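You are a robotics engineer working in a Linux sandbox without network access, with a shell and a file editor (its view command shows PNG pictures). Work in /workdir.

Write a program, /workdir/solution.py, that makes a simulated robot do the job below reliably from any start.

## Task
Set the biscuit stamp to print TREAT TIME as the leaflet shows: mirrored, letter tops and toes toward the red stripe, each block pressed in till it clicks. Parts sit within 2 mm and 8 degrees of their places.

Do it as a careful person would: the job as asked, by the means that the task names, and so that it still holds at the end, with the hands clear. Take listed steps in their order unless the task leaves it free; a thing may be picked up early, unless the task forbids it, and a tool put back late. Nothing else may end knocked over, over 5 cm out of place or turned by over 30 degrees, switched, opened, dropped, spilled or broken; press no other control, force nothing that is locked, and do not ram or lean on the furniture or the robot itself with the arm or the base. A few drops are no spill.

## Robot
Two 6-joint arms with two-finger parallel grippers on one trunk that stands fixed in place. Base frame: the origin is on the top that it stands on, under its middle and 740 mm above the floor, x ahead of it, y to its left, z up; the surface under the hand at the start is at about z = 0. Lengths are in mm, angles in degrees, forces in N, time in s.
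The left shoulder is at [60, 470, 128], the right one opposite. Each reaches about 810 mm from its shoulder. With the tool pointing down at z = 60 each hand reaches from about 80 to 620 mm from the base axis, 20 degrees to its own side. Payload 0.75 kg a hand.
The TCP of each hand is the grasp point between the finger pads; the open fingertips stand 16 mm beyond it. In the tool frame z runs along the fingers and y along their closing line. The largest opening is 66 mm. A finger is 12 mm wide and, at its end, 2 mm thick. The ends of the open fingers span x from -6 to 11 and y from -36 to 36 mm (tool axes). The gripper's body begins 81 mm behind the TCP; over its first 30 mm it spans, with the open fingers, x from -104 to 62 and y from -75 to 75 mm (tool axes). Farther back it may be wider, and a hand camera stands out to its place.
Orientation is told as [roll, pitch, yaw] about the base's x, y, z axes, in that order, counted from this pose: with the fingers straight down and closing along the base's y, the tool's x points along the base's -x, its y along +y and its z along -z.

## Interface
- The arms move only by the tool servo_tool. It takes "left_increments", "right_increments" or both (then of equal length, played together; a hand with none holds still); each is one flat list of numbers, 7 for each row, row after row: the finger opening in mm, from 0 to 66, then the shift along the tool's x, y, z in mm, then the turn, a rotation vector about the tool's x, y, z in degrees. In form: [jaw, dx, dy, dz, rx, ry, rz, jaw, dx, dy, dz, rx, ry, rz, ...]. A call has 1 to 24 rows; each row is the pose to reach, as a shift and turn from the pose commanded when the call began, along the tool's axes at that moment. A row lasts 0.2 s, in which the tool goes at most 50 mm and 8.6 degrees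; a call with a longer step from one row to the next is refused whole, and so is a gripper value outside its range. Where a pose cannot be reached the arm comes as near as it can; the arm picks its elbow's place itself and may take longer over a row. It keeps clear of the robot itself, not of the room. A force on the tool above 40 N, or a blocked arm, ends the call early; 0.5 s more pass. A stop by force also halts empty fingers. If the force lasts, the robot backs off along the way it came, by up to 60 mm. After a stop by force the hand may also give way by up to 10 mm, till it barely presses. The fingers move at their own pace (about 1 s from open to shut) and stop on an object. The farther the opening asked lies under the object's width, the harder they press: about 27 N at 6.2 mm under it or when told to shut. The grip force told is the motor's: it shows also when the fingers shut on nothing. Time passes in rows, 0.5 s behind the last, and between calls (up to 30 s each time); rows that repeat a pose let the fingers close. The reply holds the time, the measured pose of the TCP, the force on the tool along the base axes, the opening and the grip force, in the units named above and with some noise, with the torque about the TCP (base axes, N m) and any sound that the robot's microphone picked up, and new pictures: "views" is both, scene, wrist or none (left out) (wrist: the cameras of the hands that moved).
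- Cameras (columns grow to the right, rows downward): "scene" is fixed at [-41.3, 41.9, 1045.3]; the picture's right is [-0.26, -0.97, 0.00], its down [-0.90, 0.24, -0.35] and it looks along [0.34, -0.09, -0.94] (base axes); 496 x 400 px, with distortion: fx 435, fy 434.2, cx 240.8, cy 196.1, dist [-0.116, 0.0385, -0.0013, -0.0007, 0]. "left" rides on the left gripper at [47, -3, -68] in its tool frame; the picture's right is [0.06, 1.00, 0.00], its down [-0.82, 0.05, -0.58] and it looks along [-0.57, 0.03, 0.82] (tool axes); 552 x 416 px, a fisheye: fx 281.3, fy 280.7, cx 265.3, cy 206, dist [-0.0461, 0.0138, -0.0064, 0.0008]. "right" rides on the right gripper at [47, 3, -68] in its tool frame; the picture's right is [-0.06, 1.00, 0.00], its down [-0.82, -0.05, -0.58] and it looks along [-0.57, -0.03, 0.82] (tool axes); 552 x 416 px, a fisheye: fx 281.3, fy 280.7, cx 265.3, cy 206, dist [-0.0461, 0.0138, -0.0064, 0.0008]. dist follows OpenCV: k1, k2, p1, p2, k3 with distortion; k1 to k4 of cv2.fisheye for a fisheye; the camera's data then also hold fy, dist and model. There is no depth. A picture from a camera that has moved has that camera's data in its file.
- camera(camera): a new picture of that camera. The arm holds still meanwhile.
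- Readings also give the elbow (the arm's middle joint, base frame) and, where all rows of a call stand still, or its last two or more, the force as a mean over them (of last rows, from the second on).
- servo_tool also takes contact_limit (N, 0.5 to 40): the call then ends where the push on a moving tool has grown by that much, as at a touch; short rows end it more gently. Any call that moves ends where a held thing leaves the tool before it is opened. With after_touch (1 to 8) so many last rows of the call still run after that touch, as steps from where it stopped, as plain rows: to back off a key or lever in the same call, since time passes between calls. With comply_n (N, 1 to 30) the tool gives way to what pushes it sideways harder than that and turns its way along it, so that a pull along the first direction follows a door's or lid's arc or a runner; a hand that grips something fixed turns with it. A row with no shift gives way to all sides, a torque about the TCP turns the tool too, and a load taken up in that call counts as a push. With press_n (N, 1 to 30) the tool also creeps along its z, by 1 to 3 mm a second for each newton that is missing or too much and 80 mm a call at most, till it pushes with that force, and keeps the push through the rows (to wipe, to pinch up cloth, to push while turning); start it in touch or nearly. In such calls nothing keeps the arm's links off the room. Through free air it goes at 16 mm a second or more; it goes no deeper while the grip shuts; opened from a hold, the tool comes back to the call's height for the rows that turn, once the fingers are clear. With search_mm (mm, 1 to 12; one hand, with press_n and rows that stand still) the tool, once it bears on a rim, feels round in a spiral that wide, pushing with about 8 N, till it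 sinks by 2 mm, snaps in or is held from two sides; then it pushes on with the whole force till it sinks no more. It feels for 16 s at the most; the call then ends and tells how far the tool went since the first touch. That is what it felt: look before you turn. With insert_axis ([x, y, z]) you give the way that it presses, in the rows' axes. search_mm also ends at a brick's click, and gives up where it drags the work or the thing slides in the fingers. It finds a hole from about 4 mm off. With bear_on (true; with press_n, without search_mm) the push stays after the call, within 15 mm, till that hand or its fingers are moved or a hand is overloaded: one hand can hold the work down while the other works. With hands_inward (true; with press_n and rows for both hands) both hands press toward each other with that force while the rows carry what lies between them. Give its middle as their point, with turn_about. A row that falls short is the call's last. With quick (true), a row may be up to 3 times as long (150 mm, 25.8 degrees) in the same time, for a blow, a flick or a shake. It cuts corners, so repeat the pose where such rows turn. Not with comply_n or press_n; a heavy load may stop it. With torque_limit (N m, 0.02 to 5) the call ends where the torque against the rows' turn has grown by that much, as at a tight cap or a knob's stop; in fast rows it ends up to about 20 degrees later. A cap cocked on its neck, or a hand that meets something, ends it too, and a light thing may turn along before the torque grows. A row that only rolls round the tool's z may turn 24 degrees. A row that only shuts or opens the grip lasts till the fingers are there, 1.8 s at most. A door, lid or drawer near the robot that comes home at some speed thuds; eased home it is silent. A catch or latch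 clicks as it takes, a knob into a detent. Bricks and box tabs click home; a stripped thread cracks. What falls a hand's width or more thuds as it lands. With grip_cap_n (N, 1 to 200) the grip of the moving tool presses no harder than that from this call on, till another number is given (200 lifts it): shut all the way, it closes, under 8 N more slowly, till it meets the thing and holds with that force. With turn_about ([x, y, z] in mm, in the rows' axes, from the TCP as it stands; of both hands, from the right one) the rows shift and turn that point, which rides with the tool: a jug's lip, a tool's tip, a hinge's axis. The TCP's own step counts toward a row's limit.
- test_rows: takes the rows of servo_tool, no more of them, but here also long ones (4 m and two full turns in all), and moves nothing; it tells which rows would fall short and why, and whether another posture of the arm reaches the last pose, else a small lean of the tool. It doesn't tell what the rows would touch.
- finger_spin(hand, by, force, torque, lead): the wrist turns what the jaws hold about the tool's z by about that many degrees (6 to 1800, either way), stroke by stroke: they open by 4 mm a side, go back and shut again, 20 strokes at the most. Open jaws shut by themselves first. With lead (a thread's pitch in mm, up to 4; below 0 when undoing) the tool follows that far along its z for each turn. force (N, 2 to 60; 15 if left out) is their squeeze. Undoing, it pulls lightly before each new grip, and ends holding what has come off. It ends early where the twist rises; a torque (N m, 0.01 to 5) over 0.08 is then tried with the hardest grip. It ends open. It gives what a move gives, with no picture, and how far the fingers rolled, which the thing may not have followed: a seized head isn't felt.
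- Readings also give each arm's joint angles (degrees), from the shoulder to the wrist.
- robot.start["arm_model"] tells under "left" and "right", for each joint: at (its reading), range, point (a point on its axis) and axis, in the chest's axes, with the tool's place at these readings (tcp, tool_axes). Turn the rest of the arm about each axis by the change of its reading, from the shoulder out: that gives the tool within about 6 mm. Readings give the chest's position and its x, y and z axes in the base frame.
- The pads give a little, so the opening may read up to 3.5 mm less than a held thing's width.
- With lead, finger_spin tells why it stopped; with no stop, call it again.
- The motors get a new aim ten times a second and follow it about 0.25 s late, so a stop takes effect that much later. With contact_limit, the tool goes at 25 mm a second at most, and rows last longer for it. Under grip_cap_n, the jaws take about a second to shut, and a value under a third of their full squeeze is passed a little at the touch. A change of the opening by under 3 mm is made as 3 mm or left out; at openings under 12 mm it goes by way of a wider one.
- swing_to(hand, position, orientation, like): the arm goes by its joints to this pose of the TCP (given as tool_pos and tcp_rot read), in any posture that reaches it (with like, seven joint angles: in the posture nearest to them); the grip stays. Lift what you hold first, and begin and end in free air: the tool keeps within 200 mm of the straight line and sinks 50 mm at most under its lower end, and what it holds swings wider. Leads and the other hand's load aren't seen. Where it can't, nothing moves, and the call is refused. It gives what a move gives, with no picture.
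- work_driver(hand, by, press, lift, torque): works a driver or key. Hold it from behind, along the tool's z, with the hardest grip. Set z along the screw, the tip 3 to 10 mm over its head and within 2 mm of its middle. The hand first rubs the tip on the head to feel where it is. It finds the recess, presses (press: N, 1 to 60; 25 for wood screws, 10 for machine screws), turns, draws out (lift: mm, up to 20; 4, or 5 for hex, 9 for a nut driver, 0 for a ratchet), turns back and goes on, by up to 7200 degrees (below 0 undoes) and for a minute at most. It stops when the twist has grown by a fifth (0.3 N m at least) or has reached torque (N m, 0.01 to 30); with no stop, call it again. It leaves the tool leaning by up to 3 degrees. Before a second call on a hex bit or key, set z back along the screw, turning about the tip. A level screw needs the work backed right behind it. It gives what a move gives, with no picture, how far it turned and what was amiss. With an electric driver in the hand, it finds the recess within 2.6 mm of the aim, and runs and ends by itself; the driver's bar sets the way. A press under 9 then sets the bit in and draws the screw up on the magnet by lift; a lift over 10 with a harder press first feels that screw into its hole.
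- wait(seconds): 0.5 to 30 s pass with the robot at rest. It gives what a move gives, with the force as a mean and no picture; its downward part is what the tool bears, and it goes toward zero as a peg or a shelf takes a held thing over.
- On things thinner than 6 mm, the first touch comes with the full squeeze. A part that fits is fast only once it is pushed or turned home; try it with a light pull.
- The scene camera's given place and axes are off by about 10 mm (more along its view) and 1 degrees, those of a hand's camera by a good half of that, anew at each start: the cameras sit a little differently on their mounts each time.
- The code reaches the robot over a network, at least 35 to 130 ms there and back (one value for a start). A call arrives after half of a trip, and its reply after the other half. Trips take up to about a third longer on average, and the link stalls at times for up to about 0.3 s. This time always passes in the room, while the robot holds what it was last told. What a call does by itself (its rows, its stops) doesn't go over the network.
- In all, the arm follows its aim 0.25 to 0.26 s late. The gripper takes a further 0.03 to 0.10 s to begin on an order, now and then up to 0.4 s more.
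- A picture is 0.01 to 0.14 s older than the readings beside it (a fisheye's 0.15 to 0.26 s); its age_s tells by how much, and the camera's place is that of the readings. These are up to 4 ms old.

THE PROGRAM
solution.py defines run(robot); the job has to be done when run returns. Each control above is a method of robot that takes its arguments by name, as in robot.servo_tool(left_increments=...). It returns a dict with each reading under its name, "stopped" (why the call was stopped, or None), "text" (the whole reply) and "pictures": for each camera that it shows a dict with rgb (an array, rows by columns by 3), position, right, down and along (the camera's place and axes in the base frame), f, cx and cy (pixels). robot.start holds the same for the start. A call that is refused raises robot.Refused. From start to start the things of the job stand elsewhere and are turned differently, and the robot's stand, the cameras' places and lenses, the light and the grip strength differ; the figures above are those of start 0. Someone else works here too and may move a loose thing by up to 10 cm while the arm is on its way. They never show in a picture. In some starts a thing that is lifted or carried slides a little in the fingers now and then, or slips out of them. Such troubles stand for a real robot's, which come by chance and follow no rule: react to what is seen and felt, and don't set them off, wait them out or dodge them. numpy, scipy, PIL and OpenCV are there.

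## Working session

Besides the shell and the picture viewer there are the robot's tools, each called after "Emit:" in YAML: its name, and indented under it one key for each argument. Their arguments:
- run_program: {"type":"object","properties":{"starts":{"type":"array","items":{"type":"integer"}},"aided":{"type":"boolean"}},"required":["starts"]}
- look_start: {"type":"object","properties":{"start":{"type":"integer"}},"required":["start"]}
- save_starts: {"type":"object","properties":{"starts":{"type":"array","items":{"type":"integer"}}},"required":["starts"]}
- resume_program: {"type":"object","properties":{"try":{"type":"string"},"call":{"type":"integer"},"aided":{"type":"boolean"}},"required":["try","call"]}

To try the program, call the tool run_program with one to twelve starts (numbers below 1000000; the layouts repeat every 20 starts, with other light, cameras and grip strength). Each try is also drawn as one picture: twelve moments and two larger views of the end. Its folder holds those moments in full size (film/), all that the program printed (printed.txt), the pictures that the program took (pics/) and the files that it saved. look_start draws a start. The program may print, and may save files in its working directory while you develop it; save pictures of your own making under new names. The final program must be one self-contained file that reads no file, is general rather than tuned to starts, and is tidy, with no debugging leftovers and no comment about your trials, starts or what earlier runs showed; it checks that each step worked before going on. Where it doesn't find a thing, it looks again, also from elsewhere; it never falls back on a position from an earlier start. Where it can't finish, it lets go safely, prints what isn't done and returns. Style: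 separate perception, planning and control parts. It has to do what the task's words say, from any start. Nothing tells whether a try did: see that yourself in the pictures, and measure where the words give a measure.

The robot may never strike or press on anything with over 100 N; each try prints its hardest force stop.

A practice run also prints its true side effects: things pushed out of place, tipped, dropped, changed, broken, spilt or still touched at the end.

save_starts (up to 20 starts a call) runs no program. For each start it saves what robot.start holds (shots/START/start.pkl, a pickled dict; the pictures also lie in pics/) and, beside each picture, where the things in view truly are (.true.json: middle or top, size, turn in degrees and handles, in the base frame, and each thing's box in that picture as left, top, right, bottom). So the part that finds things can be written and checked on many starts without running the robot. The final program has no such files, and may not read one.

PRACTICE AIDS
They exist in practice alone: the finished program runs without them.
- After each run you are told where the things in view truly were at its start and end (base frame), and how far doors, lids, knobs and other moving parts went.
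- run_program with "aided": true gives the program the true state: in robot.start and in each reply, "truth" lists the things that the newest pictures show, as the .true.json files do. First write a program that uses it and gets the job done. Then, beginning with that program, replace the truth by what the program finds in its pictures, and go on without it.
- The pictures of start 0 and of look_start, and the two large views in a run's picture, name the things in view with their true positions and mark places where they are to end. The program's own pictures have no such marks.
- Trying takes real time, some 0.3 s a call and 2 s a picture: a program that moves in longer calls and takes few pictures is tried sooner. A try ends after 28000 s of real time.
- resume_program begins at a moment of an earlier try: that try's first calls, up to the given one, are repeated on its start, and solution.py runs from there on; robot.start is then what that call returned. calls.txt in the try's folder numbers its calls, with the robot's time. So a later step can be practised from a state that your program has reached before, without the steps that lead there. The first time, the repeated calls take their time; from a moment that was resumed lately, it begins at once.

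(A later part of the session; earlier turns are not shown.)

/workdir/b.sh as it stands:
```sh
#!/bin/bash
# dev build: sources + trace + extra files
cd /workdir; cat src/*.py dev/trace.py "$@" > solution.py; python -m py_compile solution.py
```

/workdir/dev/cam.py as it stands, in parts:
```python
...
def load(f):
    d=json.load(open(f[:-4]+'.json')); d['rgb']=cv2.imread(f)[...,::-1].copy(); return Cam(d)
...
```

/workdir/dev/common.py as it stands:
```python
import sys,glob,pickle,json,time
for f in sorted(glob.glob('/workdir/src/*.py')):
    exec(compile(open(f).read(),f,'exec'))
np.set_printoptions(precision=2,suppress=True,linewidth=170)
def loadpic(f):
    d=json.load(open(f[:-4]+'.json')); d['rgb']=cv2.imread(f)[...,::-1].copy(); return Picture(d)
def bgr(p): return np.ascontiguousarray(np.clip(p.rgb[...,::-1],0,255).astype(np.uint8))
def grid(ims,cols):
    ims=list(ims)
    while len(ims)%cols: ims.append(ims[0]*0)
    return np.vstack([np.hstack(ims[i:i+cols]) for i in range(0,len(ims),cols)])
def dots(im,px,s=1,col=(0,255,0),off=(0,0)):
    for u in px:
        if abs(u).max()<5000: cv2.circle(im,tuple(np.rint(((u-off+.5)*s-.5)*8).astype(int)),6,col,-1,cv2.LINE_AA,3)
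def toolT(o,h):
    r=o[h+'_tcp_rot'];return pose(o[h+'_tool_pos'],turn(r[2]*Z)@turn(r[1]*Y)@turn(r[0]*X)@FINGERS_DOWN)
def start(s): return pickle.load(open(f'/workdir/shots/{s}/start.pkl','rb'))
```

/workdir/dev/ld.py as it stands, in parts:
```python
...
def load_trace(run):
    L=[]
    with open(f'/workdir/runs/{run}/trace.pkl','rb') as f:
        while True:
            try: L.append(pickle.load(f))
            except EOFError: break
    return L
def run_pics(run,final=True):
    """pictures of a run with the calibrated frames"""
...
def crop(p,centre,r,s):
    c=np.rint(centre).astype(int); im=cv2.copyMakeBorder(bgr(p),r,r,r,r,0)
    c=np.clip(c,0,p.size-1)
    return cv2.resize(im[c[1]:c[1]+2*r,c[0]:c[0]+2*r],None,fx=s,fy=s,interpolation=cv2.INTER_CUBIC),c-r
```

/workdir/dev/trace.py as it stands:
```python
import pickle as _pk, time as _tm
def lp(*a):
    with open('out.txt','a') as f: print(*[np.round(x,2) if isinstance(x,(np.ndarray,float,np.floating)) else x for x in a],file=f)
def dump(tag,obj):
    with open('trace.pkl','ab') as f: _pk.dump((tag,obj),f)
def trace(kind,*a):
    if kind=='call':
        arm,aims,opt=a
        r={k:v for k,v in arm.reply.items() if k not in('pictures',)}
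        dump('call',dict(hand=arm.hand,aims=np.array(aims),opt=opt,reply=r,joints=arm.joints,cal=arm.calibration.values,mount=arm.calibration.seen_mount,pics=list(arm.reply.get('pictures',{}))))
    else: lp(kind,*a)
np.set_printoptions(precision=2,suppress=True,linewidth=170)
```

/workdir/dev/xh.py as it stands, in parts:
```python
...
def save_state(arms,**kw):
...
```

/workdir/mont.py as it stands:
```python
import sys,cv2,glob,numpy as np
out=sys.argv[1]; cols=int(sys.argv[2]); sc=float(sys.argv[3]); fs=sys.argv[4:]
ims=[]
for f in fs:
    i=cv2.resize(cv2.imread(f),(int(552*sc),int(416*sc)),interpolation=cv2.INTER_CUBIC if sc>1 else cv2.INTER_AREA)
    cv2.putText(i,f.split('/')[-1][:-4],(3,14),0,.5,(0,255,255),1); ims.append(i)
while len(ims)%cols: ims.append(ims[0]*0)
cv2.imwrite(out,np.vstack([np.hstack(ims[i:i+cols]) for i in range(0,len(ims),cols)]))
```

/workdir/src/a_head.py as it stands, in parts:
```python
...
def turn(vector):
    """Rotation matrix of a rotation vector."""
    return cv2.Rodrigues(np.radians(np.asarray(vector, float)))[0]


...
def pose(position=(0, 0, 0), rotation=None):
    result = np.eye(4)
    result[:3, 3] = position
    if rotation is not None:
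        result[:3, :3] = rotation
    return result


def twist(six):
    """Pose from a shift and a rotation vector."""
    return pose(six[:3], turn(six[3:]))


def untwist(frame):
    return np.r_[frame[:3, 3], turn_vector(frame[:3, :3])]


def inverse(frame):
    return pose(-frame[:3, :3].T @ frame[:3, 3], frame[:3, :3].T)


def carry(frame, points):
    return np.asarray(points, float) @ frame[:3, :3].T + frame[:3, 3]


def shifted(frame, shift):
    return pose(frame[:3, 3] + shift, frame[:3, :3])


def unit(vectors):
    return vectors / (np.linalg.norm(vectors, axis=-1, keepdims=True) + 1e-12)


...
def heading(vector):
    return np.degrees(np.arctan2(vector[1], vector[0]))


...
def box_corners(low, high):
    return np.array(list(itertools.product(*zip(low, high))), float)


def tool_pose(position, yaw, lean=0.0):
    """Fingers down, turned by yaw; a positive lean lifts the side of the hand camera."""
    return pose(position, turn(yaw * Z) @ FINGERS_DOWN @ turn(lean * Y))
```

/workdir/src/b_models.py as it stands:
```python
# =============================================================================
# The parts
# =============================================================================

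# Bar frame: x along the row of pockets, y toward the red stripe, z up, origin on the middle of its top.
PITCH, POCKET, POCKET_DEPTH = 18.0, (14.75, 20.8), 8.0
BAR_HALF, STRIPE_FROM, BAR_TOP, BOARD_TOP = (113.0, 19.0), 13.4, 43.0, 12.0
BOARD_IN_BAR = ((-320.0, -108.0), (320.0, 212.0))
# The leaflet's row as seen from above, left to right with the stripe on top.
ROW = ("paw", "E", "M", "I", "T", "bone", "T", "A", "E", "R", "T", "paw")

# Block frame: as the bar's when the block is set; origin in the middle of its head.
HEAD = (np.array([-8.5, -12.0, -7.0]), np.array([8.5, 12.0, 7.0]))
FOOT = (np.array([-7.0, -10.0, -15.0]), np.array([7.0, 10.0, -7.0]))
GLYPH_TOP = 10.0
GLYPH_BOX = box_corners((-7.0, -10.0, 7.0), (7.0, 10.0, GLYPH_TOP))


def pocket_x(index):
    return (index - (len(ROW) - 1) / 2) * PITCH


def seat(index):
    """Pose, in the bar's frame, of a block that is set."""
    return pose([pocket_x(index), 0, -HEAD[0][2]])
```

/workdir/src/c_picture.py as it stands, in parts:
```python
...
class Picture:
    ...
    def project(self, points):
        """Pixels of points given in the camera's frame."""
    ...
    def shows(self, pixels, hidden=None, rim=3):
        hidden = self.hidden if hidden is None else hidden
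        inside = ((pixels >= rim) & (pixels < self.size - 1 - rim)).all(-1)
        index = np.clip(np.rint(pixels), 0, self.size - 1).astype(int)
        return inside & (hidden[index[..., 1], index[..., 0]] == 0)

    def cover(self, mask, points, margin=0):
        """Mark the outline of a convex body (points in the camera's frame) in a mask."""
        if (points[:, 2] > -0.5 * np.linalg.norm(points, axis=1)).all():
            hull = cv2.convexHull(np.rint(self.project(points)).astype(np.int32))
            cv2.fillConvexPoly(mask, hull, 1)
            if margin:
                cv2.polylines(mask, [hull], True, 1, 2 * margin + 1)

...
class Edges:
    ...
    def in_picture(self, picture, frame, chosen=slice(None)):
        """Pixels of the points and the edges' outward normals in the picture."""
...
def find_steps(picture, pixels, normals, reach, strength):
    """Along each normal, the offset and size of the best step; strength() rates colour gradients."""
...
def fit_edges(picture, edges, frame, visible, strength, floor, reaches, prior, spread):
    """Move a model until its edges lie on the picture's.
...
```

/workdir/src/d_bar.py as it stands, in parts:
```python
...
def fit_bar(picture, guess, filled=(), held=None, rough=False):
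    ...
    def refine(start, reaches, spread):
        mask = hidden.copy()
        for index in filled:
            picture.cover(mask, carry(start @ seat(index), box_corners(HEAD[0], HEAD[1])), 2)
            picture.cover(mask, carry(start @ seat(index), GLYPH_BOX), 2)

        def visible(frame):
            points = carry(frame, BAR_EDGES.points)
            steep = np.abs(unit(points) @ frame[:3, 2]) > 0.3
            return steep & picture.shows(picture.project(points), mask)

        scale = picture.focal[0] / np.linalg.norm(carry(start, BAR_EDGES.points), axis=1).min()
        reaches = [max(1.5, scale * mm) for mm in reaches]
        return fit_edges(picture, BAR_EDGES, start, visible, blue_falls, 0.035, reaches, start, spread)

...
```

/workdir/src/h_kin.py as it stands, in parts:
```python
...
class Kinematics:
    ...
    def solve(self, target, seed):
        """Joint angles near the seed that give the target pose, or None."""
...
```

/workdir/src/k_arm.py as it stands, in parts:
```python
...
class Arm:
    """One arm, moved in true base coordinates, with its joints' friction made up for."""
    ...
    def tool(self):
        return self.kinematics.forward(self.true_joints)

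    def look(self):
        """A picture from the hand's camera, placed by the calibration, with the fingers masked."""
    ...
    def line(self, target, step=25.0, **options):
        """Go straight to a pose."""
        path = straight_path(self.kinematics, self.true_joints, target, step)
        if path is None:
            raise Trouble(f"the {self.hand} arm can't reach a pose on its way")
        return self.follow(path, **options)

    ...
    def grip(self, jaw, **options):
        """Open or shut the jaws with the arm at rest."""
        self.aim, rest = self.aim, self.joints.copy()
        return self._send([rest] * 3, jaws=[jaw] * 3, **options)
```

View /workdir/v/a.png

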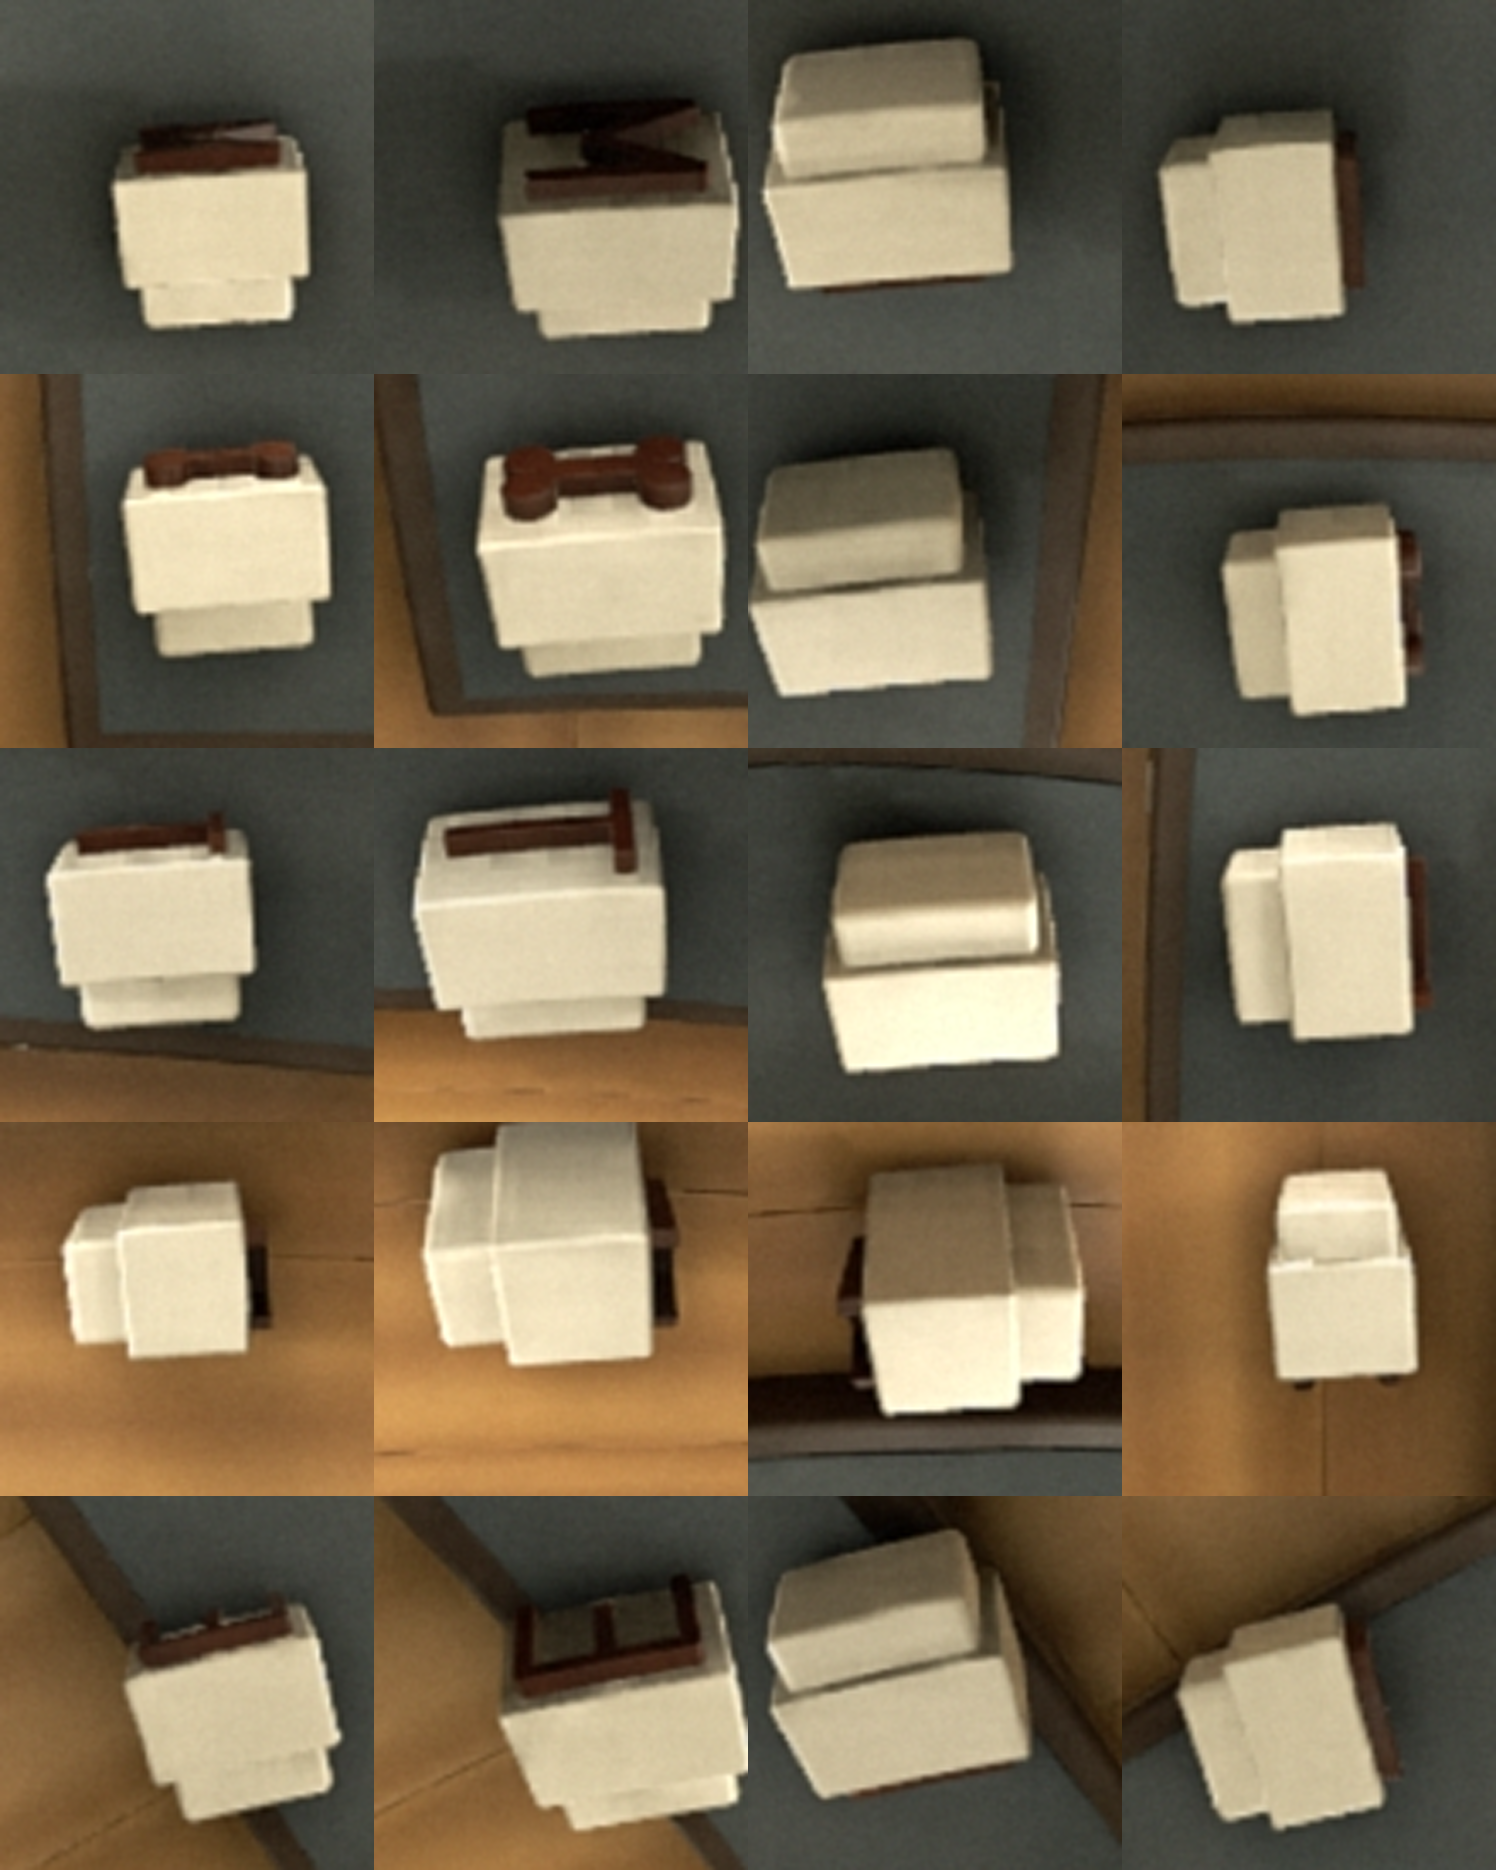

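```bash
cd /workdir && cat > src/f_blocks.py <<'EOF'
# ---- the blocks -------------------------------------------------------------

def hits_box(eye, through, box, beyond):
    """Whether rays from the eye through points meet a box, before those points or beyond them too."""
    rays = through - eye
    rays[np.abs(rays) < 1e-9] = 1e-9
    a, b = (box[0] - eye) / rays, (box[1] - eye) / rays
    enter, leave = np.minimum(a, b).max(1), np.maximum(a, b).min(1)
    return (enter < leave) & (beyond | (enter < 1))


class BlockEdges(Edges):
    """The edges of a block's head and foot, which are a little rounded."""

    def __init__(self, spacing):
        lines, faces, radii = [], [], []
        for (low, high), radius in ((HEAD, HEAD_ROUND), (FOOT, FOOT_ROUND)):
            middle, half = (low + high) / 2, (high - low) / 2 - radius
            for along, a, b in ((X, Y, Z), (Y, X, Z), (Z, X, Y)):
                for first, second in itertools.product((a, -a), (b, -b)):
                    if low is HEAD[0] or second[2] < 1:
                        centre, reach = middle + half * (first + second), (half - 0.7) * along
                        lines.append((centre - reach, centre + reach, first + second))
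                        faces.append((first, second))
                        radii.append(radius)
        super().__init__(lines, spacing)
        self.core, self.faces, self.radius = self.points, np.array(faces)[self.line], np.array(radii)[self.line, None]

    def seen_from(self, frame):
        """Set the points on the rounded edges for this view; returns which are outline and which creases."""
        eye = inverse(frame)[:3, 3]
        facing = ((eye - self.core)[:, None] * self.faces).sum(-1) > 0
        rim = facing[:, 0] != facing[:, 1]
        across = unit(np.cross(self.along, eye - self.core))
        across *= np.sign((across * self.outward).sum(1, keepdims=True))
        across = np.where(rim[:, None], across, unit(self.outward))
        self.points = self.core + self.radius * across
        outside = self.points + 0.8 * across
        outline = rim & ~np.any([hits_box(eye, outside, box, True) for box in (HEAD, FOOT, GLYPH)], 0)
        crease = facing.all(1) & ~np.any([hits_box(eye, outside, box, False) for box in (HEAD, FOOT, GLYPH)], 0)
        return outline, crease


BLOCK_EDGES = BlockEdges(1.2)


def cover_block(picture, mask, frame, margin=0):
    for box in (HEAD, FOOT, GLYPH):
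        picture.cover(mask, carry(frame, box_corners(*box)), margin)


def pale_falls(gradient, colour):
    """A block is redder than the board and bluer than the wood."""
    level = colour.max(1, keepdims=True) + 25
    return np.maximum(-gradient[..., 0] / level[..., 0], -gradient[..., 2] / level[..., 2])


def fit_block(picture, frame, reaches, spread, hidden=None, prior=None):
    """Pose of a block in the camera's frame from its outline; reaches are in mm."""
    def visible(frame):
        outline, _ = BLOCK_EDGES.seen_from(frame)
        return outline & picture.shows(picture.project(carry(frame, BLOCK_EDGES.points)), hidden)

    scale = picture.focal[0] / np.linalg.norm(frame[:3, 3])
    return fit_edges(picture, BLOCK_EDGES, frame, visible, pale_falls, 0.03, [max(1.2, scale * mm) for mm in reaches],
                     frame if prior is None else prior, spread)


EOF
python - <<'EOF'
import re
s=open('/workdir/src/b_models.py').read()
s=s.replace('''GLYPH_TOP = 10.0
GLYPH_BOX = box_corners((-7.0, -10.0, 7.0), (7.0, 10.0, GLYPH_TOP))''','''GLYPH = (np.array([-6.5, -9.5, 7.0]), np.array([6.5, 9.5, 10.0]))
HEAD_ROUND, FOOT_ROUND = 0.3, 0.8''')
open('/workdir/src/b_models.py','w').write(s)
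s=open('/workdir/src/d_bar.py').read()
s=s.replace('''            picture.cover(mask, carry(start @ seat(index), box_corners(HEAD[0], HEAD[1])), 2)
            picture.cover(mask, carry(start @ seat(index), GLYPH_BOX), 2)
''','''            for box in (HEAD, GLYPH):
                picture.cover(mask, carry(start @ seat(index), box_corners(*box)), 2)
''')
open('/workdir/src/d_bar.py','w').write(s)
s=open('/workdir/dev/xh.py').read()
s=re.sub(r'def cover_block.*?\n.*?\n','',s,1)
open('/workdir/dev/xh.py','w').write(s)
EOF
cat > dev/t13.py <<'EOF'
exec(open('/workdir/dev/ld.py').read())
P=[p for p in run_pics('006_start0') if int(p.name[:3])>70]
B=[t for t in json.load(open('shots/0/pics/000_scene.true.json'))['things'] if t['name']=='type block']
def truepose(b):
    d=turn(b['yaw']*Z)@X
    if b['foot_top_z'][1]-b['foot_top_z'][0]<20: R=np.c_[Z,np.cross(-d,Z),-d]
    else:
        d=turn(90*Z)@d; R=np.c_[np.cross(Z,-d),Z,-d]
    return pose(np.array(b['centre'])+2.5*R[:,2]-[0,0,.5*(b['centre'][2]==21)],R)
ims=[];out=[]
for p in P:
    b=min(B,key=lambda b:np.linalg.norm(np.array(b['centre'][:2])-p.tool[:2,3]))
    best=None
    for flip in (0,180):
        T=truepose(b)
        T=pose(T[:3,3],turn(flip*Z)@T[:3,:3])
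        for dx,dy in itertools.product((-3,0,3),repeat=2):
            f=fit_block(p,inverse(p.frame)@shifted(T,[dx,dy,0]),(3,3,2,1.5,1,.5),(5,5,5,5,5,5))
            if best is None or f.count>best.count: best=f
    f=best;W=p.frame@f.frame
    print(p.name,b['centre'],b['yaw'],W[:3,3],W[2,:3],heading(-W[:3,2]).round(1),round(f.support,2),f.count)
    im,o=crop(p,p.project(f.frame[:3,3]),55,3.4); ol,cr=BLOCK_EDGES.seen_from(f.frame); px=p.project(carry(f.frame,BLOCK_EDGES.points))
    dots(im,px[ol],3.4,(0,255,0),o);dots(im,px[cr],3.4,(255,0,0),o);ims.append(im); out.append((p.name,tuple(b['centre']),W,f.support))
pickle.dump(out,open('dev/bf.pkl','wb'))
cv2.imwrite('v/a.png',grid(ims[:20],5))
EOF
python dev/t13.py
```

```text
073_right [394.0, -268.0, 21.0] 1.0 [ 395.84 -263.     21.15] [ 1.    0.01 -0.02] 1.4 0.97 68
078_right [394.0, -268.0, 21.0] 1.0 [ 396.03 -262.89   20.79] [ 1.   -0.    0.01] 1.2 0.96 65
085_right [394.0, -268.0, 21.0] 1.0 [ 396.81 -262.98   20.94] [ 0.99  0.   -0.1 ] 0.8 0.92 86
090_right [394.0, -268.0, 21.0] 1.0 [ 396.21 -262.83   20.57] [ 1.   -0.01 -0.  ] 1.2 0.88 57
096_right [200.0, -301.0, 21.0] -86.0 [ 205.29 -295.98   20.11] [ 1.   -0.01  0.01] -84.8 0.97 68
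101_right [200.0, -301.0, 21.0] -86.0 [ 205.55 -295.82   20.42] [1.   0.   0.01] -84.6 0.94 66
107_right [200.0, -301.0, 21.0] -86.0 [ 204.87 -296.03   20.69] [ 1.    0.01 -0.05] -85.3 0.89 82
112_right [200.0, -301.0, 21.0] -86.0 [ 205.21 -295.89   20.97] [ 1.    0.02 -0.  ] -84.8 0.9 61
118_right [201.0, -91.0, 21.0] -170.0 [206.68 -88.19  21.02] [ 1.    0.01 -0.02] -169.7 0.93 70
122_right [201.0, -91.0, 21.0] -170.0 [206.25 -88.12  21.  ] [ 1.   -0.    0.05] -170.0 0.91 63
128_right [201.0, -91.0, 21.0] -170.0 [206.05 -87.73  21.13] [ 1.   -0.01 -0.04] -169.7 0.94 87
133_right [201.0, -91.0, 21.0] -170.0 [206.41 -88.14  20.56] [1.   0.   0.01] -169.9 0.89 62
140_right [150.0, -158.0, 12.0] -176.0 [ 150.22 -158.77   10.04] [-0.26  0.97  0.04] 95.0 0.89 75
144_right [150.0, -158.0, 12.0] -176.0 [ 153.32 -158.89   11.98] [-0.02  1.   -0.  ] 94.2 0.92 57
150_right [150.0, -158.0, 12.0] -176.0 [ 153.06 -158.24   12.87] [ 0.05  1.   -0.  ] 94.2 0.94 58
155_right [150.0, -158.0, 12.0] -176.0 [ 153.92 -158.55   13.41] [0.   1.   0.03] 94.9 0.94 95
159_right [330.0, -329.0, 21.0] -27.0 [ 332.91 -324.77   21.21] [ 1.   -0.01  0.01] -16.1 0.96 66
164_right [330.0, -329.0, 21.0] -27.0 [ 333.16 -324.15   21.09] [ 1.   -0.    0.03] -16.4 0.81 55
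170_right [330.0, -329.0, 21.0] -27.0 [ 332.92 -324.66   20.6 ] [ 1.   -0.02  0.02] -15.8 0.94 67
174_right [330.0, -329.0, 21.0] -27.0 [ 333.08 -324.64   20.68] [ 1.   -0.01 -0.01] -16.7 0.88 58
180_right [344.0, -29.0, 21.0] 177.0 [349.02 -24.45  20.74] [ 1.    0.01 -0.03] 178.8 0.95 71
186_right [344.0, -29.0, 21.0] 177.0 [348.38 -24.25  20.77] [ 1.   -0.01 -0.07] 178.4 0.84 79
190_right [344.0, -29.0, 21.0] 177.0 [348.83 -24.53  20.32] [ 1.   -0.01  0.01] 178.4 0.88 63<stdin>:15: DeprecationWarning: 'count' is passed as positional argument
```

View /workdir/v/a.png

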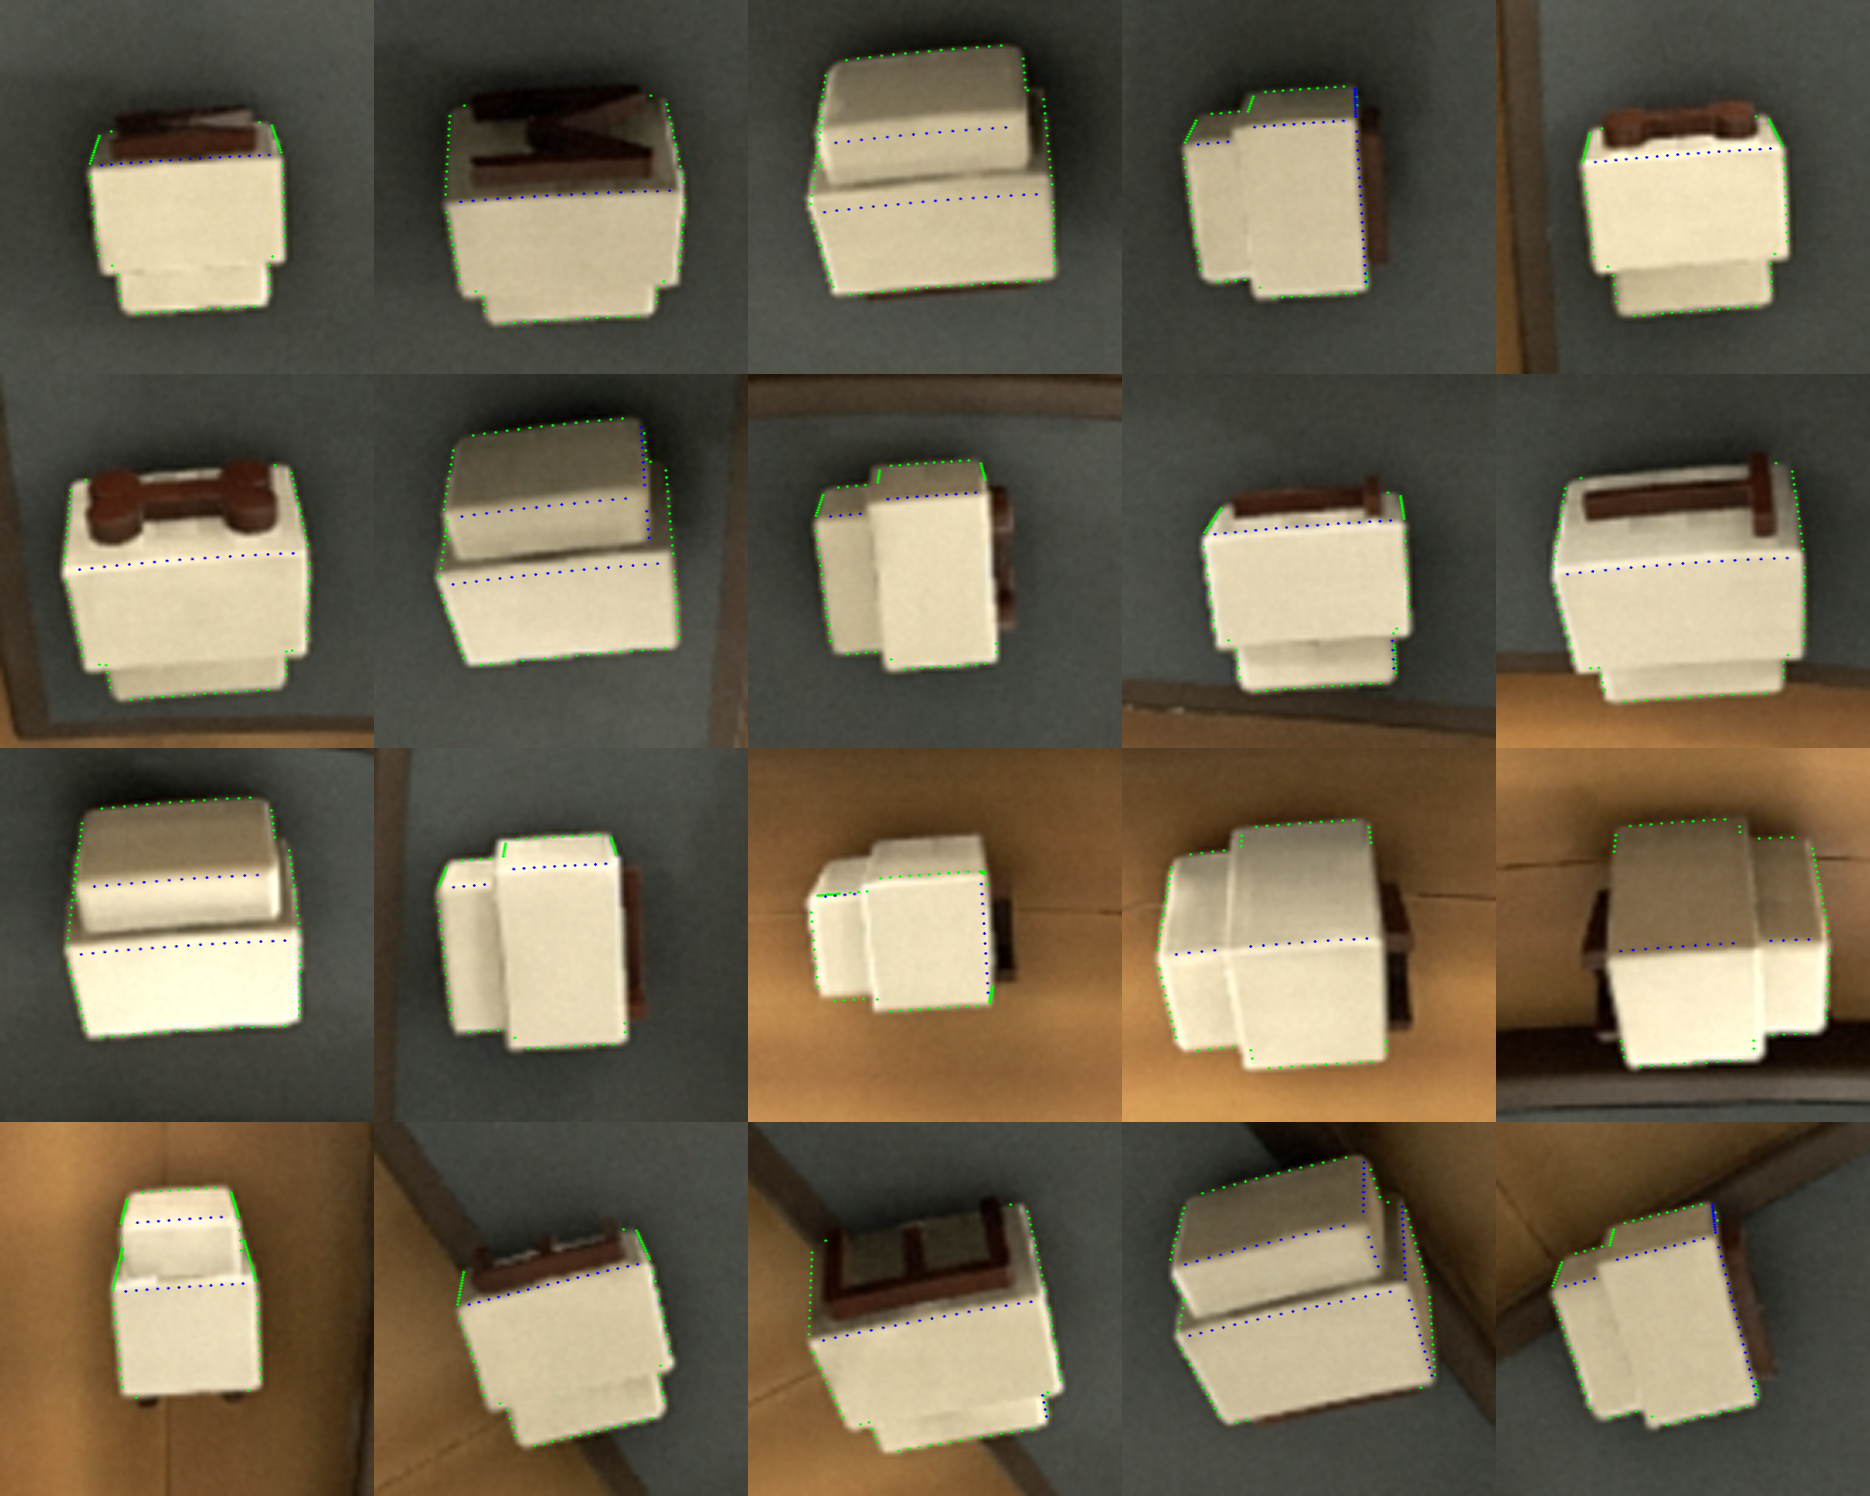

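```bash
cd /workdir && cat > dev/t14.py <<'EOF'
exec(open('/workdir/dev/ld.py').read())
P={p.name:p for p in run_pics('006_start0') if int(p.name[:3])>70}
out=[o for o in pickle.load(open('dev/bf.pkl','rb')) if o[0]!='140_right']
def setdims(d):
    global BLOCK_EDGES
    HEAD[0][:]=[-d[0]/2,-d[1]/2,7-d[2]];HEAD[1][:]=[d[0]/2,d[1]/2,7];FOOT[0][:]=[-d[3]/2,-d[4]/2,7-d[2]-d[5]];FOOT[1][:]=[d[3]/2,d[4]/2,7-d[2]]
    global HEAD_ROUND,FOOT_ROUND
    HEAD_ROUND,FOOT_ROUND=d[6],d[7]
    return BlockEdges(1.2)
d=np.array([17,24,14.8,14,20,7.2,.3,.8,0]); F=[inverse(P[o[0]].frame)@o[2] for o in out]
for it in range(4):
    BLOCK_EDGES=setdims(d); H=np.zeros((9,9));g=np.zeros(9);res=[]
    for i,o in enumerate(out):
        p=P[o[0]]; f=fit_block(p,F[i],(1,.6,.5),(5,)*6); F[i]=f.frame
    for i,o in enumerate(out):
        p=P[o[0]];E=setdims(d);ol,cr=E.seen_from(F[i]);ch=np.flatnonzero(ol)
        px,n=E.in_picture(p,F[i],ch);off,size=find_steps(p,px,n,1.5,pale_falls); off=off-d[8]
        J=[((p.project(carry(F[i]@twist(1e-2*s),E.points[ch]))-px)*n).sum(1)/1e-2 for s in np.eye(6)]
        for s in np.eye(9)[:8]:
            E2=setdims(d+1e-4*s)
            if len(E2.points)!=len(E.points): J.append(0*J[0]);continue
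            E2.seen_from(F[i]);J.append(((p.project(carry(F[i],E2.points[ch]))-px)*n).sum(1)/1e-4)
        J.append(1+0*J[0]);J=np.array(J).T;w=(size>.03)/(1+(off/.5)**2)**2/.3**2
        A=(J.T*w)@J;b=(J.T*w)@off
        A[:6,:6]+=np.diag([.01]*3+[.1]*3)
        S=A[6:,:6]@np.linalg.inv(A[:6,:6]);H+=A[6:,6:]-S@A[:6,6:];g+=b[6:]-S@b[:6];res+=list(off[size>.03])
    pr=1/np.array([.01,.01,3,3,3,3,.3,.5,1])**2
    d=d+np.linalg.solve(H+np.diag(pr),g-pr*(d-[17,24,14.8,14,20,7.2,.3,.8,0]));print(d,np.sqrt(np.diag(np.linalg.inv(H+np.diag(pr)))),np.median(np.abs(res)))
for o,f in zip(out,F):W=P[o[0]].frame@f;print(o[0],W[:3,3],W[2,:3])
EOF
python dev/t14.py
```

```text
[17.   24.   14.83 13.82 19.96  7.2   0.49  1.04  0.42] [0.01 0.01 0.05 0.09 0.05 3.   0.07 0.12 0.15] 0.13845565915107727
[17.   24.   14.95 13.79 19.96  7.08  0.65  1.17  0.35] [0.01 0.01 0.09 0.12 0.07 0.07 0.1  0.15 0.25] 0.415941635370252
[17.   24.   15.03 13.8  19.97  7.02  0.74  1.23  0.23] [0.01 0.01 0.08 0.11 0.06 0.06 0.1  0.14 0.23] 0.34689037879488815
[17.   24.   15.04 13.78 19.97  6.99  0.73  1.21  0.16] [0.01 0.01 0.07 0.1  0.06 0.06 0.09 0.13 0.22] 0.23401350054930234
073_right [ 395.58 -263.     21.97] [ 1.    0.01 -0.02]
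078_right [ 395.67 -262.9    21.33] [ 1. -0. -0.]
085_right [ 397.09 -263.05   21.46] [ 1.   -0.   -0.05]
090_right [ 396.21 -263.07   21.38] [ 1.   -0.02 -0.02]
096_right [ 205.26 -295.62   21.18] [ 1.   -0.01  0.  ]
101_right [ 205.51 -295.43   20.95] [ 1.    0.   -0.01]
107_right [ 204.83 -296.55   21.38] [ 1.    0.01 -0.01]
112_right [ 204.88 -295.9    21.9 ] [ 1.    0.01 -0.02]
118_right [206.85 -88.16  21.7 ] [ 1.    0.01 -0.  ]
122_right [206.73 -88.05  21.51] [1.   0.   0.02]
128_right [205.48 -87.79  21.88] [ 1.   -0.02 -0.  ]
133_right [206.41 -87.82  21.56] [ 1.  0. -0.]
144_right [ 153.44 -158.83   12.26] [ 0.02  1.   -0.01]
150_right [ 152.71 -158.27   13.38] [ 0.02  1.   -0.01]
155_right [ 153.95 -158.32   14.33] [0.01 1.   0.03]
159_right [ 332.66 -324.67   22.13] [ 1.   -0.01  0.02]
164_right [ 332.8  -324.     21.48] [1.   0.01 0.01]
170_right [ 333.43 -325.     21.33] [ 1.   -0.01  0.  ]
174_right [ 332.94 -324.84   21.43] [ 1.   -0.02 -0.02]
180_right [349.26 -24.49  21.6 ] [1.   0.01 0.01]
186_right [348.05 -24.28  21.27] [ 1.   -0.   -0.01]
190_right [348.85 -24.32  21.13] [ 1.   -0.01 -0.  ]
```

```bash
cd /workdir && sed -i 's/pr=1\/np.array(\[.01,.01,3,3,3,3,.3,.5,1\])/pr=1\/np.array([1,.01,3,3,3,3,.3,.5,1])/; s/range(4)/range(6)/' dev/t14.py && python dev/t14.py | head -12
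```

```text
[17.   24.   14.83 13.82 19.96  7.2   0.49  1.04  0.42] [1.   0.01 0.05 0.09 0.05 3.   0.07 0.12 0.15] 0.13845565915107727
[17.01 24.   14.95 13.8  19.96  7.08  0.65  1.18  0.33] [0.13 0.01 0.11 0.16 0.07 0.09 0.14 0.17 0.32] 0.415941635370252
[16.97 24.   15.02 13.77 19.96  7.01  0.71  1.19  0.23] [0.12 0.01 0.11 0.16 0.07 0.08 0.13 0.16 0.31] 0.32853690990026774
[17.   24.   15.03 13.79 19.98  6.99  0.72  1.2   0.17] [0.11 0.01 0.1  0.15 0.07 0.08 0.12 0.15 0.3 ] 0.23683869646045858
[17.   24.   15.05 13.8  19.99  6.99  0.74  1.24  0.13] [0.11 0.01 0.1  0.14 0.06 0.08 0.12 0.15 0.29] 0.18254135682860634
[17.   24.   15.04 13.79 19.99  6.99  0.74  1.22  0.14] [0.11 0.01 0.1  0.14 0.06 0.08 0.12 0.14 0.29] 0.15970568040552136
073_right [ 395.62 -263.     21.97] [ 1.    0.01 -0.01]
078_right [ 395.65 -262.91   21.32] [ 1. -0. -0.]
085_right [ 397.1  -263.04   21.46] [ 1.   -0.   -0.05]
090_right [ 396.21 -263.06   21.36] [ 1.   -0.02 -0.02]
096_right [ 205.27 -295.67   21.1 ] [ 1.   -0.01 -0.  ]
101_right [ 205.51 -295.44   20.93] [ 1.    0.   -0.01]
```

```bash
cd /workdir && python - <<'EOF'
s=open('/workdir/src/b_models.py').read()
a=s.index('HEAD = (');b=s.index('def pocket_x')
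s=s[:a]+'''HEAD = (np.array([-8.5, -12.0, -7.5]), np.array([8.5, 12.0, 7.5]))
FOOT = (np.array([-6.9, -10.0, -14.5]), np.array([6.9, 10.0, -7.5]))
GLYPH = (np.array([-6.5, -9.5, 7.5]), np.array([6.5, 9.5, 10.5]))
HEAD_ROUND, FOOT_ROUND = 0.6, 1.1


'''+s[b:]
open('/workdir/src/b_models.py','w').write(s)
EOF
sed -n '1,6p;34,42p' runs/006_start0/calls.txt | cut -c1-200; cat runs/006_start0/printed.txt | head; python - <<'EOF'
exec(open('/workdir/dev/ld.py').read())
L=load_trace('006_start0');print([i for i,(t,d) in enumerate(L) if t=='state']); print(L[36][1]['reply']['text']); print(L[36][1]['reply'].keys())
EOF
```

```text
1 2.4 s servo_tool
2 4.0 s servo_tool
3 4.8 s servo_tool
4 7.8 s servo_tool
5 8.6 s servo_tool
6 11.2 s servo_tool
34 63.8 s servo_tool
35 66.6 s servo_tool
36 67.5 s servo_tool
37 72.3 s servo_tool
38 73.3 s servo_tool
39 74.3 s servo_tool
40 75.3 s servo_tool
41 76.3 s servo_tool
42 77.3 s servo_tool
[36]Traceback (most recent call last):
  File "<stdin>", line 2, in <module>
TypeError: tuple indices must be integers or slices, not str
```

```bash
cd /workdir && python - <<'EOF'
exec(open('/workdir/dev/ld.py').read())
L=load_trace('006_start0'); print(L[37][1]['reply']['text']); print(L[37][1]['reply'].keys())
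EOF
cat >> dev/xh.py <<'EOF'
import pickle as _pk2
def load_state(robot,run,s,k=-1):
    L=[]
    with open(f'/workdir/runs/{run}/trace.pkl','rb') as f:
        while True:
            try: L.append(_pk2.load(f))
            except EOFError: break
    d,kw=[o for t,o in L if t=='state'][k]
    now=robot.start
    class R: start=_pk2.load(open(f'/workdir/shots/{s}/start.pkl','rb'))
    arms={}
    for h in d:
        a=Arm(R,h); a.robot=robot; c=d[h].pop('cal'); a.calibration.values,a.calibration.seen_mount,a.calibration.views=c
        a.__dict__.update(d[h]); a.reply=now; arms[h]=a
    return arms,kw
def truepose(b):
    d=turn(b['yaw']*Z)@X
    if b['foot_top_z'][1]-b['foot_top_z'][0]<20: R=np.c_[Z,np.cross(-d,Z),-d]
    else:
        d=turn(90*Z)@d; R=np.c_[np.cross(Z,-d),Z,-d]
    return pose(np.array(b['centre'])+2*R[:,2]-[0,0,.5*(b['centre'][2]==21)],R)
def xfit(p,T,r=4):
    fs=[fit_block(p,inverse(p.frame)@shifted(T,[dx,dy,0]),(3,3,2,1.5,1,.5),(5,5,5,3,3,3)) for dx,dy in itertools.product((-r,0,r),repeat=2)]
    f=max(fs,key=lambda f:f.count); return p.frame@f.frame,f
def rep(a,tag,T=None):
    r=a.reply; lp(tag,'tool',a.tool[:3,3],'err',untwist(inverse(T)@a.tool) if T is not None else '','F',a.force,'op',a.opening,r[a.hand+'_grasp_force'],'t',r['t'],r['stopped'],[l for l in r['text'].split('\n') if 'sound' in l or 'search' in l or 'hear' in l])
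EOF
cat > dev/e5.py <<'EOF'
def run(robot):
    arms,kw=load_state(robot,'006_start0',0); bar=kw['bar']; a=arms['right']
    b=dict(centre=[394,-268,21],yaw=1,foot_top_z=[12,29]); B=truepose(b)
    a.line(tool_pose([bar[0,3],-200,150],0))
    T=tool_pose(B[:3,3]+[0,0,60],0); a.line(T,jaw=46); p=a.look(); B,f=xfit(p,B); lp('B',B[:3,3],f.support)
    # carry to a free place, glyph toward +y
    G=pose([3.5,0,12])
    T=tool_pose(B[:3,3],heading(-B[:3,2]))@inverse(G); a.line(shifted(T,[0,0,25])); a.line(T,step=10); rep(a,'at',T); a.look()
    a.grip(0); rep(a,'grip'); a.look()
    a.line(shifted(T,[0,0,40])); rep(a,'lift'); p=a.look(); W,f=xfit(p,a.tool@inverse(T)@B,2); H=inverse(a.tool)@W; lp('held',untwist(inverse(inverse(T)@B)@H),f.support)
    T=tool_pose([290,-230,20.5],-90)@inverse(G); a.line(shifted(T,[0,0,40])); a.line(shifted(T,[0,0,1.5]),step=10); rep(a,'put',T); a.grip(46); rep(a,'open'); B=a.tool@H
    a.line(shifted(T,[0,0,40])); p=a.look(); B,f=xfit(p,B); lp('B',B[:3,3],f.support)
    yaw=heading(-B[:3,2])
    T=tool_pose(B[:3,3],yaw,-48)@inverse(G)
    a.line(shifted(T,[0,0,25])@pose([0,0,-15])); p=a.look(); B,f=xfit(p,B); lp('B',B[:3,3],f.support)
    B[2,3]=20.5
    T=tool_pose(B[:3,3],yaw,-48)@inverse(G)
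    a.line(T,step=8); rep(a,'at',T); a.look()
    a.grip(0); rep(a,'grip'); H=inverse(a.tool)@B
    a.line(shifted(T,[0,0,40])); rep(a,'lift'); p=a.look(); W,f=xfit(p,a.tool@H,2); lp('held',untwist(inverse(H)@inverse(a.tool)@W),f.support); H=inverse(a.tool)@W
    T=tool_pose([290,-230,27.5],-90,32)@inverse(G); a.line(shifted(T,[0,0,40])); a.look(); a.line(shifted(T,[0,0,1.5]),step=10); rep(a,'put',T); a.look(); B=a.tool@H; lp('B',untwist(B)); a.grip(46); rep(a,'open'); a.look()
    a.line(shifted(T,[0,0,40])); p=a.look(); B=pose(B[:3,3],turn(heading(B[:3,0])*Z)); B,f=xfit(p,B); lp('B',untwist(B),f.support)
    save_state(arms,bar=bar,B=B)
EOF
./b.sh dev/xh.py dev/e5.py
```

```text
t: 72.3
left_tool_pos: [234.3, 383.6, 227.1]
left_tcp_rot: [0.9, -2.2, -31.0]
left_force: [0.6, 0.2, 0.4]
left_moment: [-0.04, 0.0, -0.01]
left_opening: 66.0
left_grasp_force: 0.0
left_joint angles: [27.1, -32.9, 0.0, 120.1, -0.7, 90.5, -3.9]
left_elbow: [-40.0, 521.0, 411.9]
right_tool_pos: [286.0, -124.3, 80.9]
right_tcp_rot: [0.2, 2.8, 89.3]
right_force: [4.4, 7.0, -1.2]
right_moment: [-0.23, 0.03, 0.0]
right_opening: 66.0
right_grasp_force: 0.1
right_joint angles: [57.5, 17.2, 0.0, 95.8, -1.4, 69.6, -31.3]
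right_elbow: [137.9, -347.1, 397.1]
right joints allow a turn about the tool's z of: [200.0, -140.0]
chest position: [0.0, -0.0, 128.0]
chest axes: [[1.0, 0.0, 0.0], [0.0, 1.0, 0.0], [0.0, 0.0, 1.0]]
dict_keys(['stopped', 'text', 't', 'left_tool_pos', 'left_tcp_rot', 'left_force', 'left_moment', 'left_opening', 'left_grasp_force', 'left_joint angles', 'left_elbow', 'right_tool_pos', 'right_tcp_rot', 'right_force', 'right_moment', 'right_opening', 'right_grasp_force', 'right_joint angles', 'right_elbow', "right joints allow a turn about the tool's z of", 'chest position', 'chest axes', 'truth'])
```

Emit:
resume_program:
  try: "006_start0"
  call: 36
  aided: true

```text
start 0: the program ran to its end; ended at 109 s after 30 calls; force stops 0; side effects: none; picture: runs/007_start0/film.png
truly, at the start (base frame, mm): type block middle [446.0, -52.0, 21.0], turned -149.0 degrees; type block middle [403.0, 10.0, 21.0], turned 113.0 degrees; type block middle [394.0, -268.0, 21.0], turned 1.0 degrees; type block middle [367.0, 103.0, 21.0], turned 33.0 degrees; type block middle [180.0, 254.0, 21.0], turned 111.0 degrees; type block middle [200.0, -301.0, 21.0], turned -86.0 degrees; type block middle [201.0, -91.0, 21.0], turned -170.0 degrees; type block middle [150.0, -158.0, 12.0], turned -176.0 degrees; type block middle [330.0, -329.0, 21.0], turned -27.0 degrees; type block middle [418.0, 92.0, 21.0], turned 159.0 degrees; type block middle [434.0, -153.0, 21.0], turned 45.0 degrees; type block middle [344.0, -29.0, 21.0], turned 177.0 degrees; stamp bar middle [283.0, -20.0, 28.0], turned -90.0 degrees; stamp parts board middle [335.0, -20.0, 10.0], turned -90.0 degrees; stamp leaflet middle [625.0, -243.0, 133.0], turned -88.0 degrees;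 carton leaflet middle [681.0, 310.0, 133.0], turned 90.0 degrees
truly, at the end (base frame, mm): type block middle [446.0, -52.0, 21.0], turned -149.0 degrees; type block middle [403.0, 10.0, 21.0], turned 113.0 degrees; type block middle [286.0, -235.0, 25.0], turned -91.0 degrees; type block middle [367.0, 103.0, 21.0], turned 33.0 degrees; type block middle [180.0, 254.0, 21.0], turned 111.0 degrees; type block middle [200.0, -301.0, 21.0], turned -86.0 degrees; type block middle [201.0, -91.0, 21.0], turned -170.0 degrees; type block middle [150.0, -158.0, 12.0], turned -176.0 degrees; type block middle [330.0, -329.0, 21.0], turned -27.0 degrees; type block middle [418.0, 92.0, 21.0], turned 159.0 degrees; type block middle [434.0, -153.0, 21.0], turned 45.0 degrees; type block middle [344.0, -29.0, 21.0], turned 177.0 degrees; stamp bar middle [283.0, -20.0, 28.0], turned -90.0 degrees; stamp parts board middle [335.0, -20.0, 10.0], turned -90.0 degrees; stamp leaflet middle [625.0, -243.0, 133.0], turned -88.0 degrees
```

```bash
cd /workdir && cat runs/007_start0/out.txt; ls runs/007_start0/pics/; python mont.py v/m.png 4 0.85 $(ls runs/007_start0/pics/*_right.png | tail -12)
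```

```text
B [ 396.08 -263.01   21.97] 1.0
at tool [ 398.61 -264.09   32.71] err [ 1.   -1.14  1.26  0.06  0.1  -0.24] F [0.9 0.8 3. ] op 45.9 0.1 t 74.8 None []
grip tool [ 397.55 -263.43   32.21] err  F [-1.6 -1.4 -0.1] op 22.8 27.3 t 76.9 None []
lift tool [ 400.77 -263.05   72.66] err  F [ 0.2  0.3 -4.3] op 22.8 27.0 t 78.9 None []
held [ 1.19  0.17 -1.89 -0.11  0.18  0.14] 1.0
put tool [ 290.21 -233.49   34.05] err [ 0.01  0.21 -1.55 -0.05 -0.17  0.01] F [0.6 0.8 3.1] op 22.8 27.0 t 85.6 None []
open tool [ 290.46 -233.81   33.54] err  F [-1.5 -1.4 -1.9] op 45.9 0.0 t 86.8 None []
B [ 290.38 -232.09   20.96] 1.0
B [ 290.6  -231.17   20.72] 0.95
at tool [ 291.71 -222.98   33.47] err [-0.65  1.02 -2.77  0.02  0.11  0.23] F [2.1 2.1 9.1] op 45.9 0.0 t 94.3 None []
grip tool [ 291.96 -223.03   33.75] err  F [0.  1.2 3.1] op 22.8 26.6 t 96.3 None []
lift tool [ 290.68 -225.71   68.67] err  F [ 0.2  0.1 -4.6] op 22.8 26.8 t 97.5 None []
held [ 0.39  1.33 -0.77 -1.34  0.14  0.06] 0.98
put tool [ 290.3  -239.32   38.62] err [ 1.49  0.3  -2.37 -0.1   0.08 -0.06] F [-2.  -3.9  9.6] op 22.8 26.4 t 104.5 None []
B [ 290.31 -227.98   27.67  -10.75   -8.85  -89.48]
open tool [ 290.03 -238.33   38.15] err  F [1.1 1.5 0.1] op 45.9 0.1 t 106.5 None []
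B [ 290.42 -230.95   27.45   -1.43   -0.92  -89.63] 1.0
046_right.json
046_right.png
050_right.json
050_right.png
054_right.json
054_right.png
056_right.json
056_right.png
058_right.json
058_right.png
064_right.json
064_right.png
067_right.json
067_right.png
070_right.json
070_right.png
073_right.json
073_right.png
076_right.json
076_right.png
078_right.json
078_right.png
080_right.json
080_right.png
083_right.json
083_right.png
```

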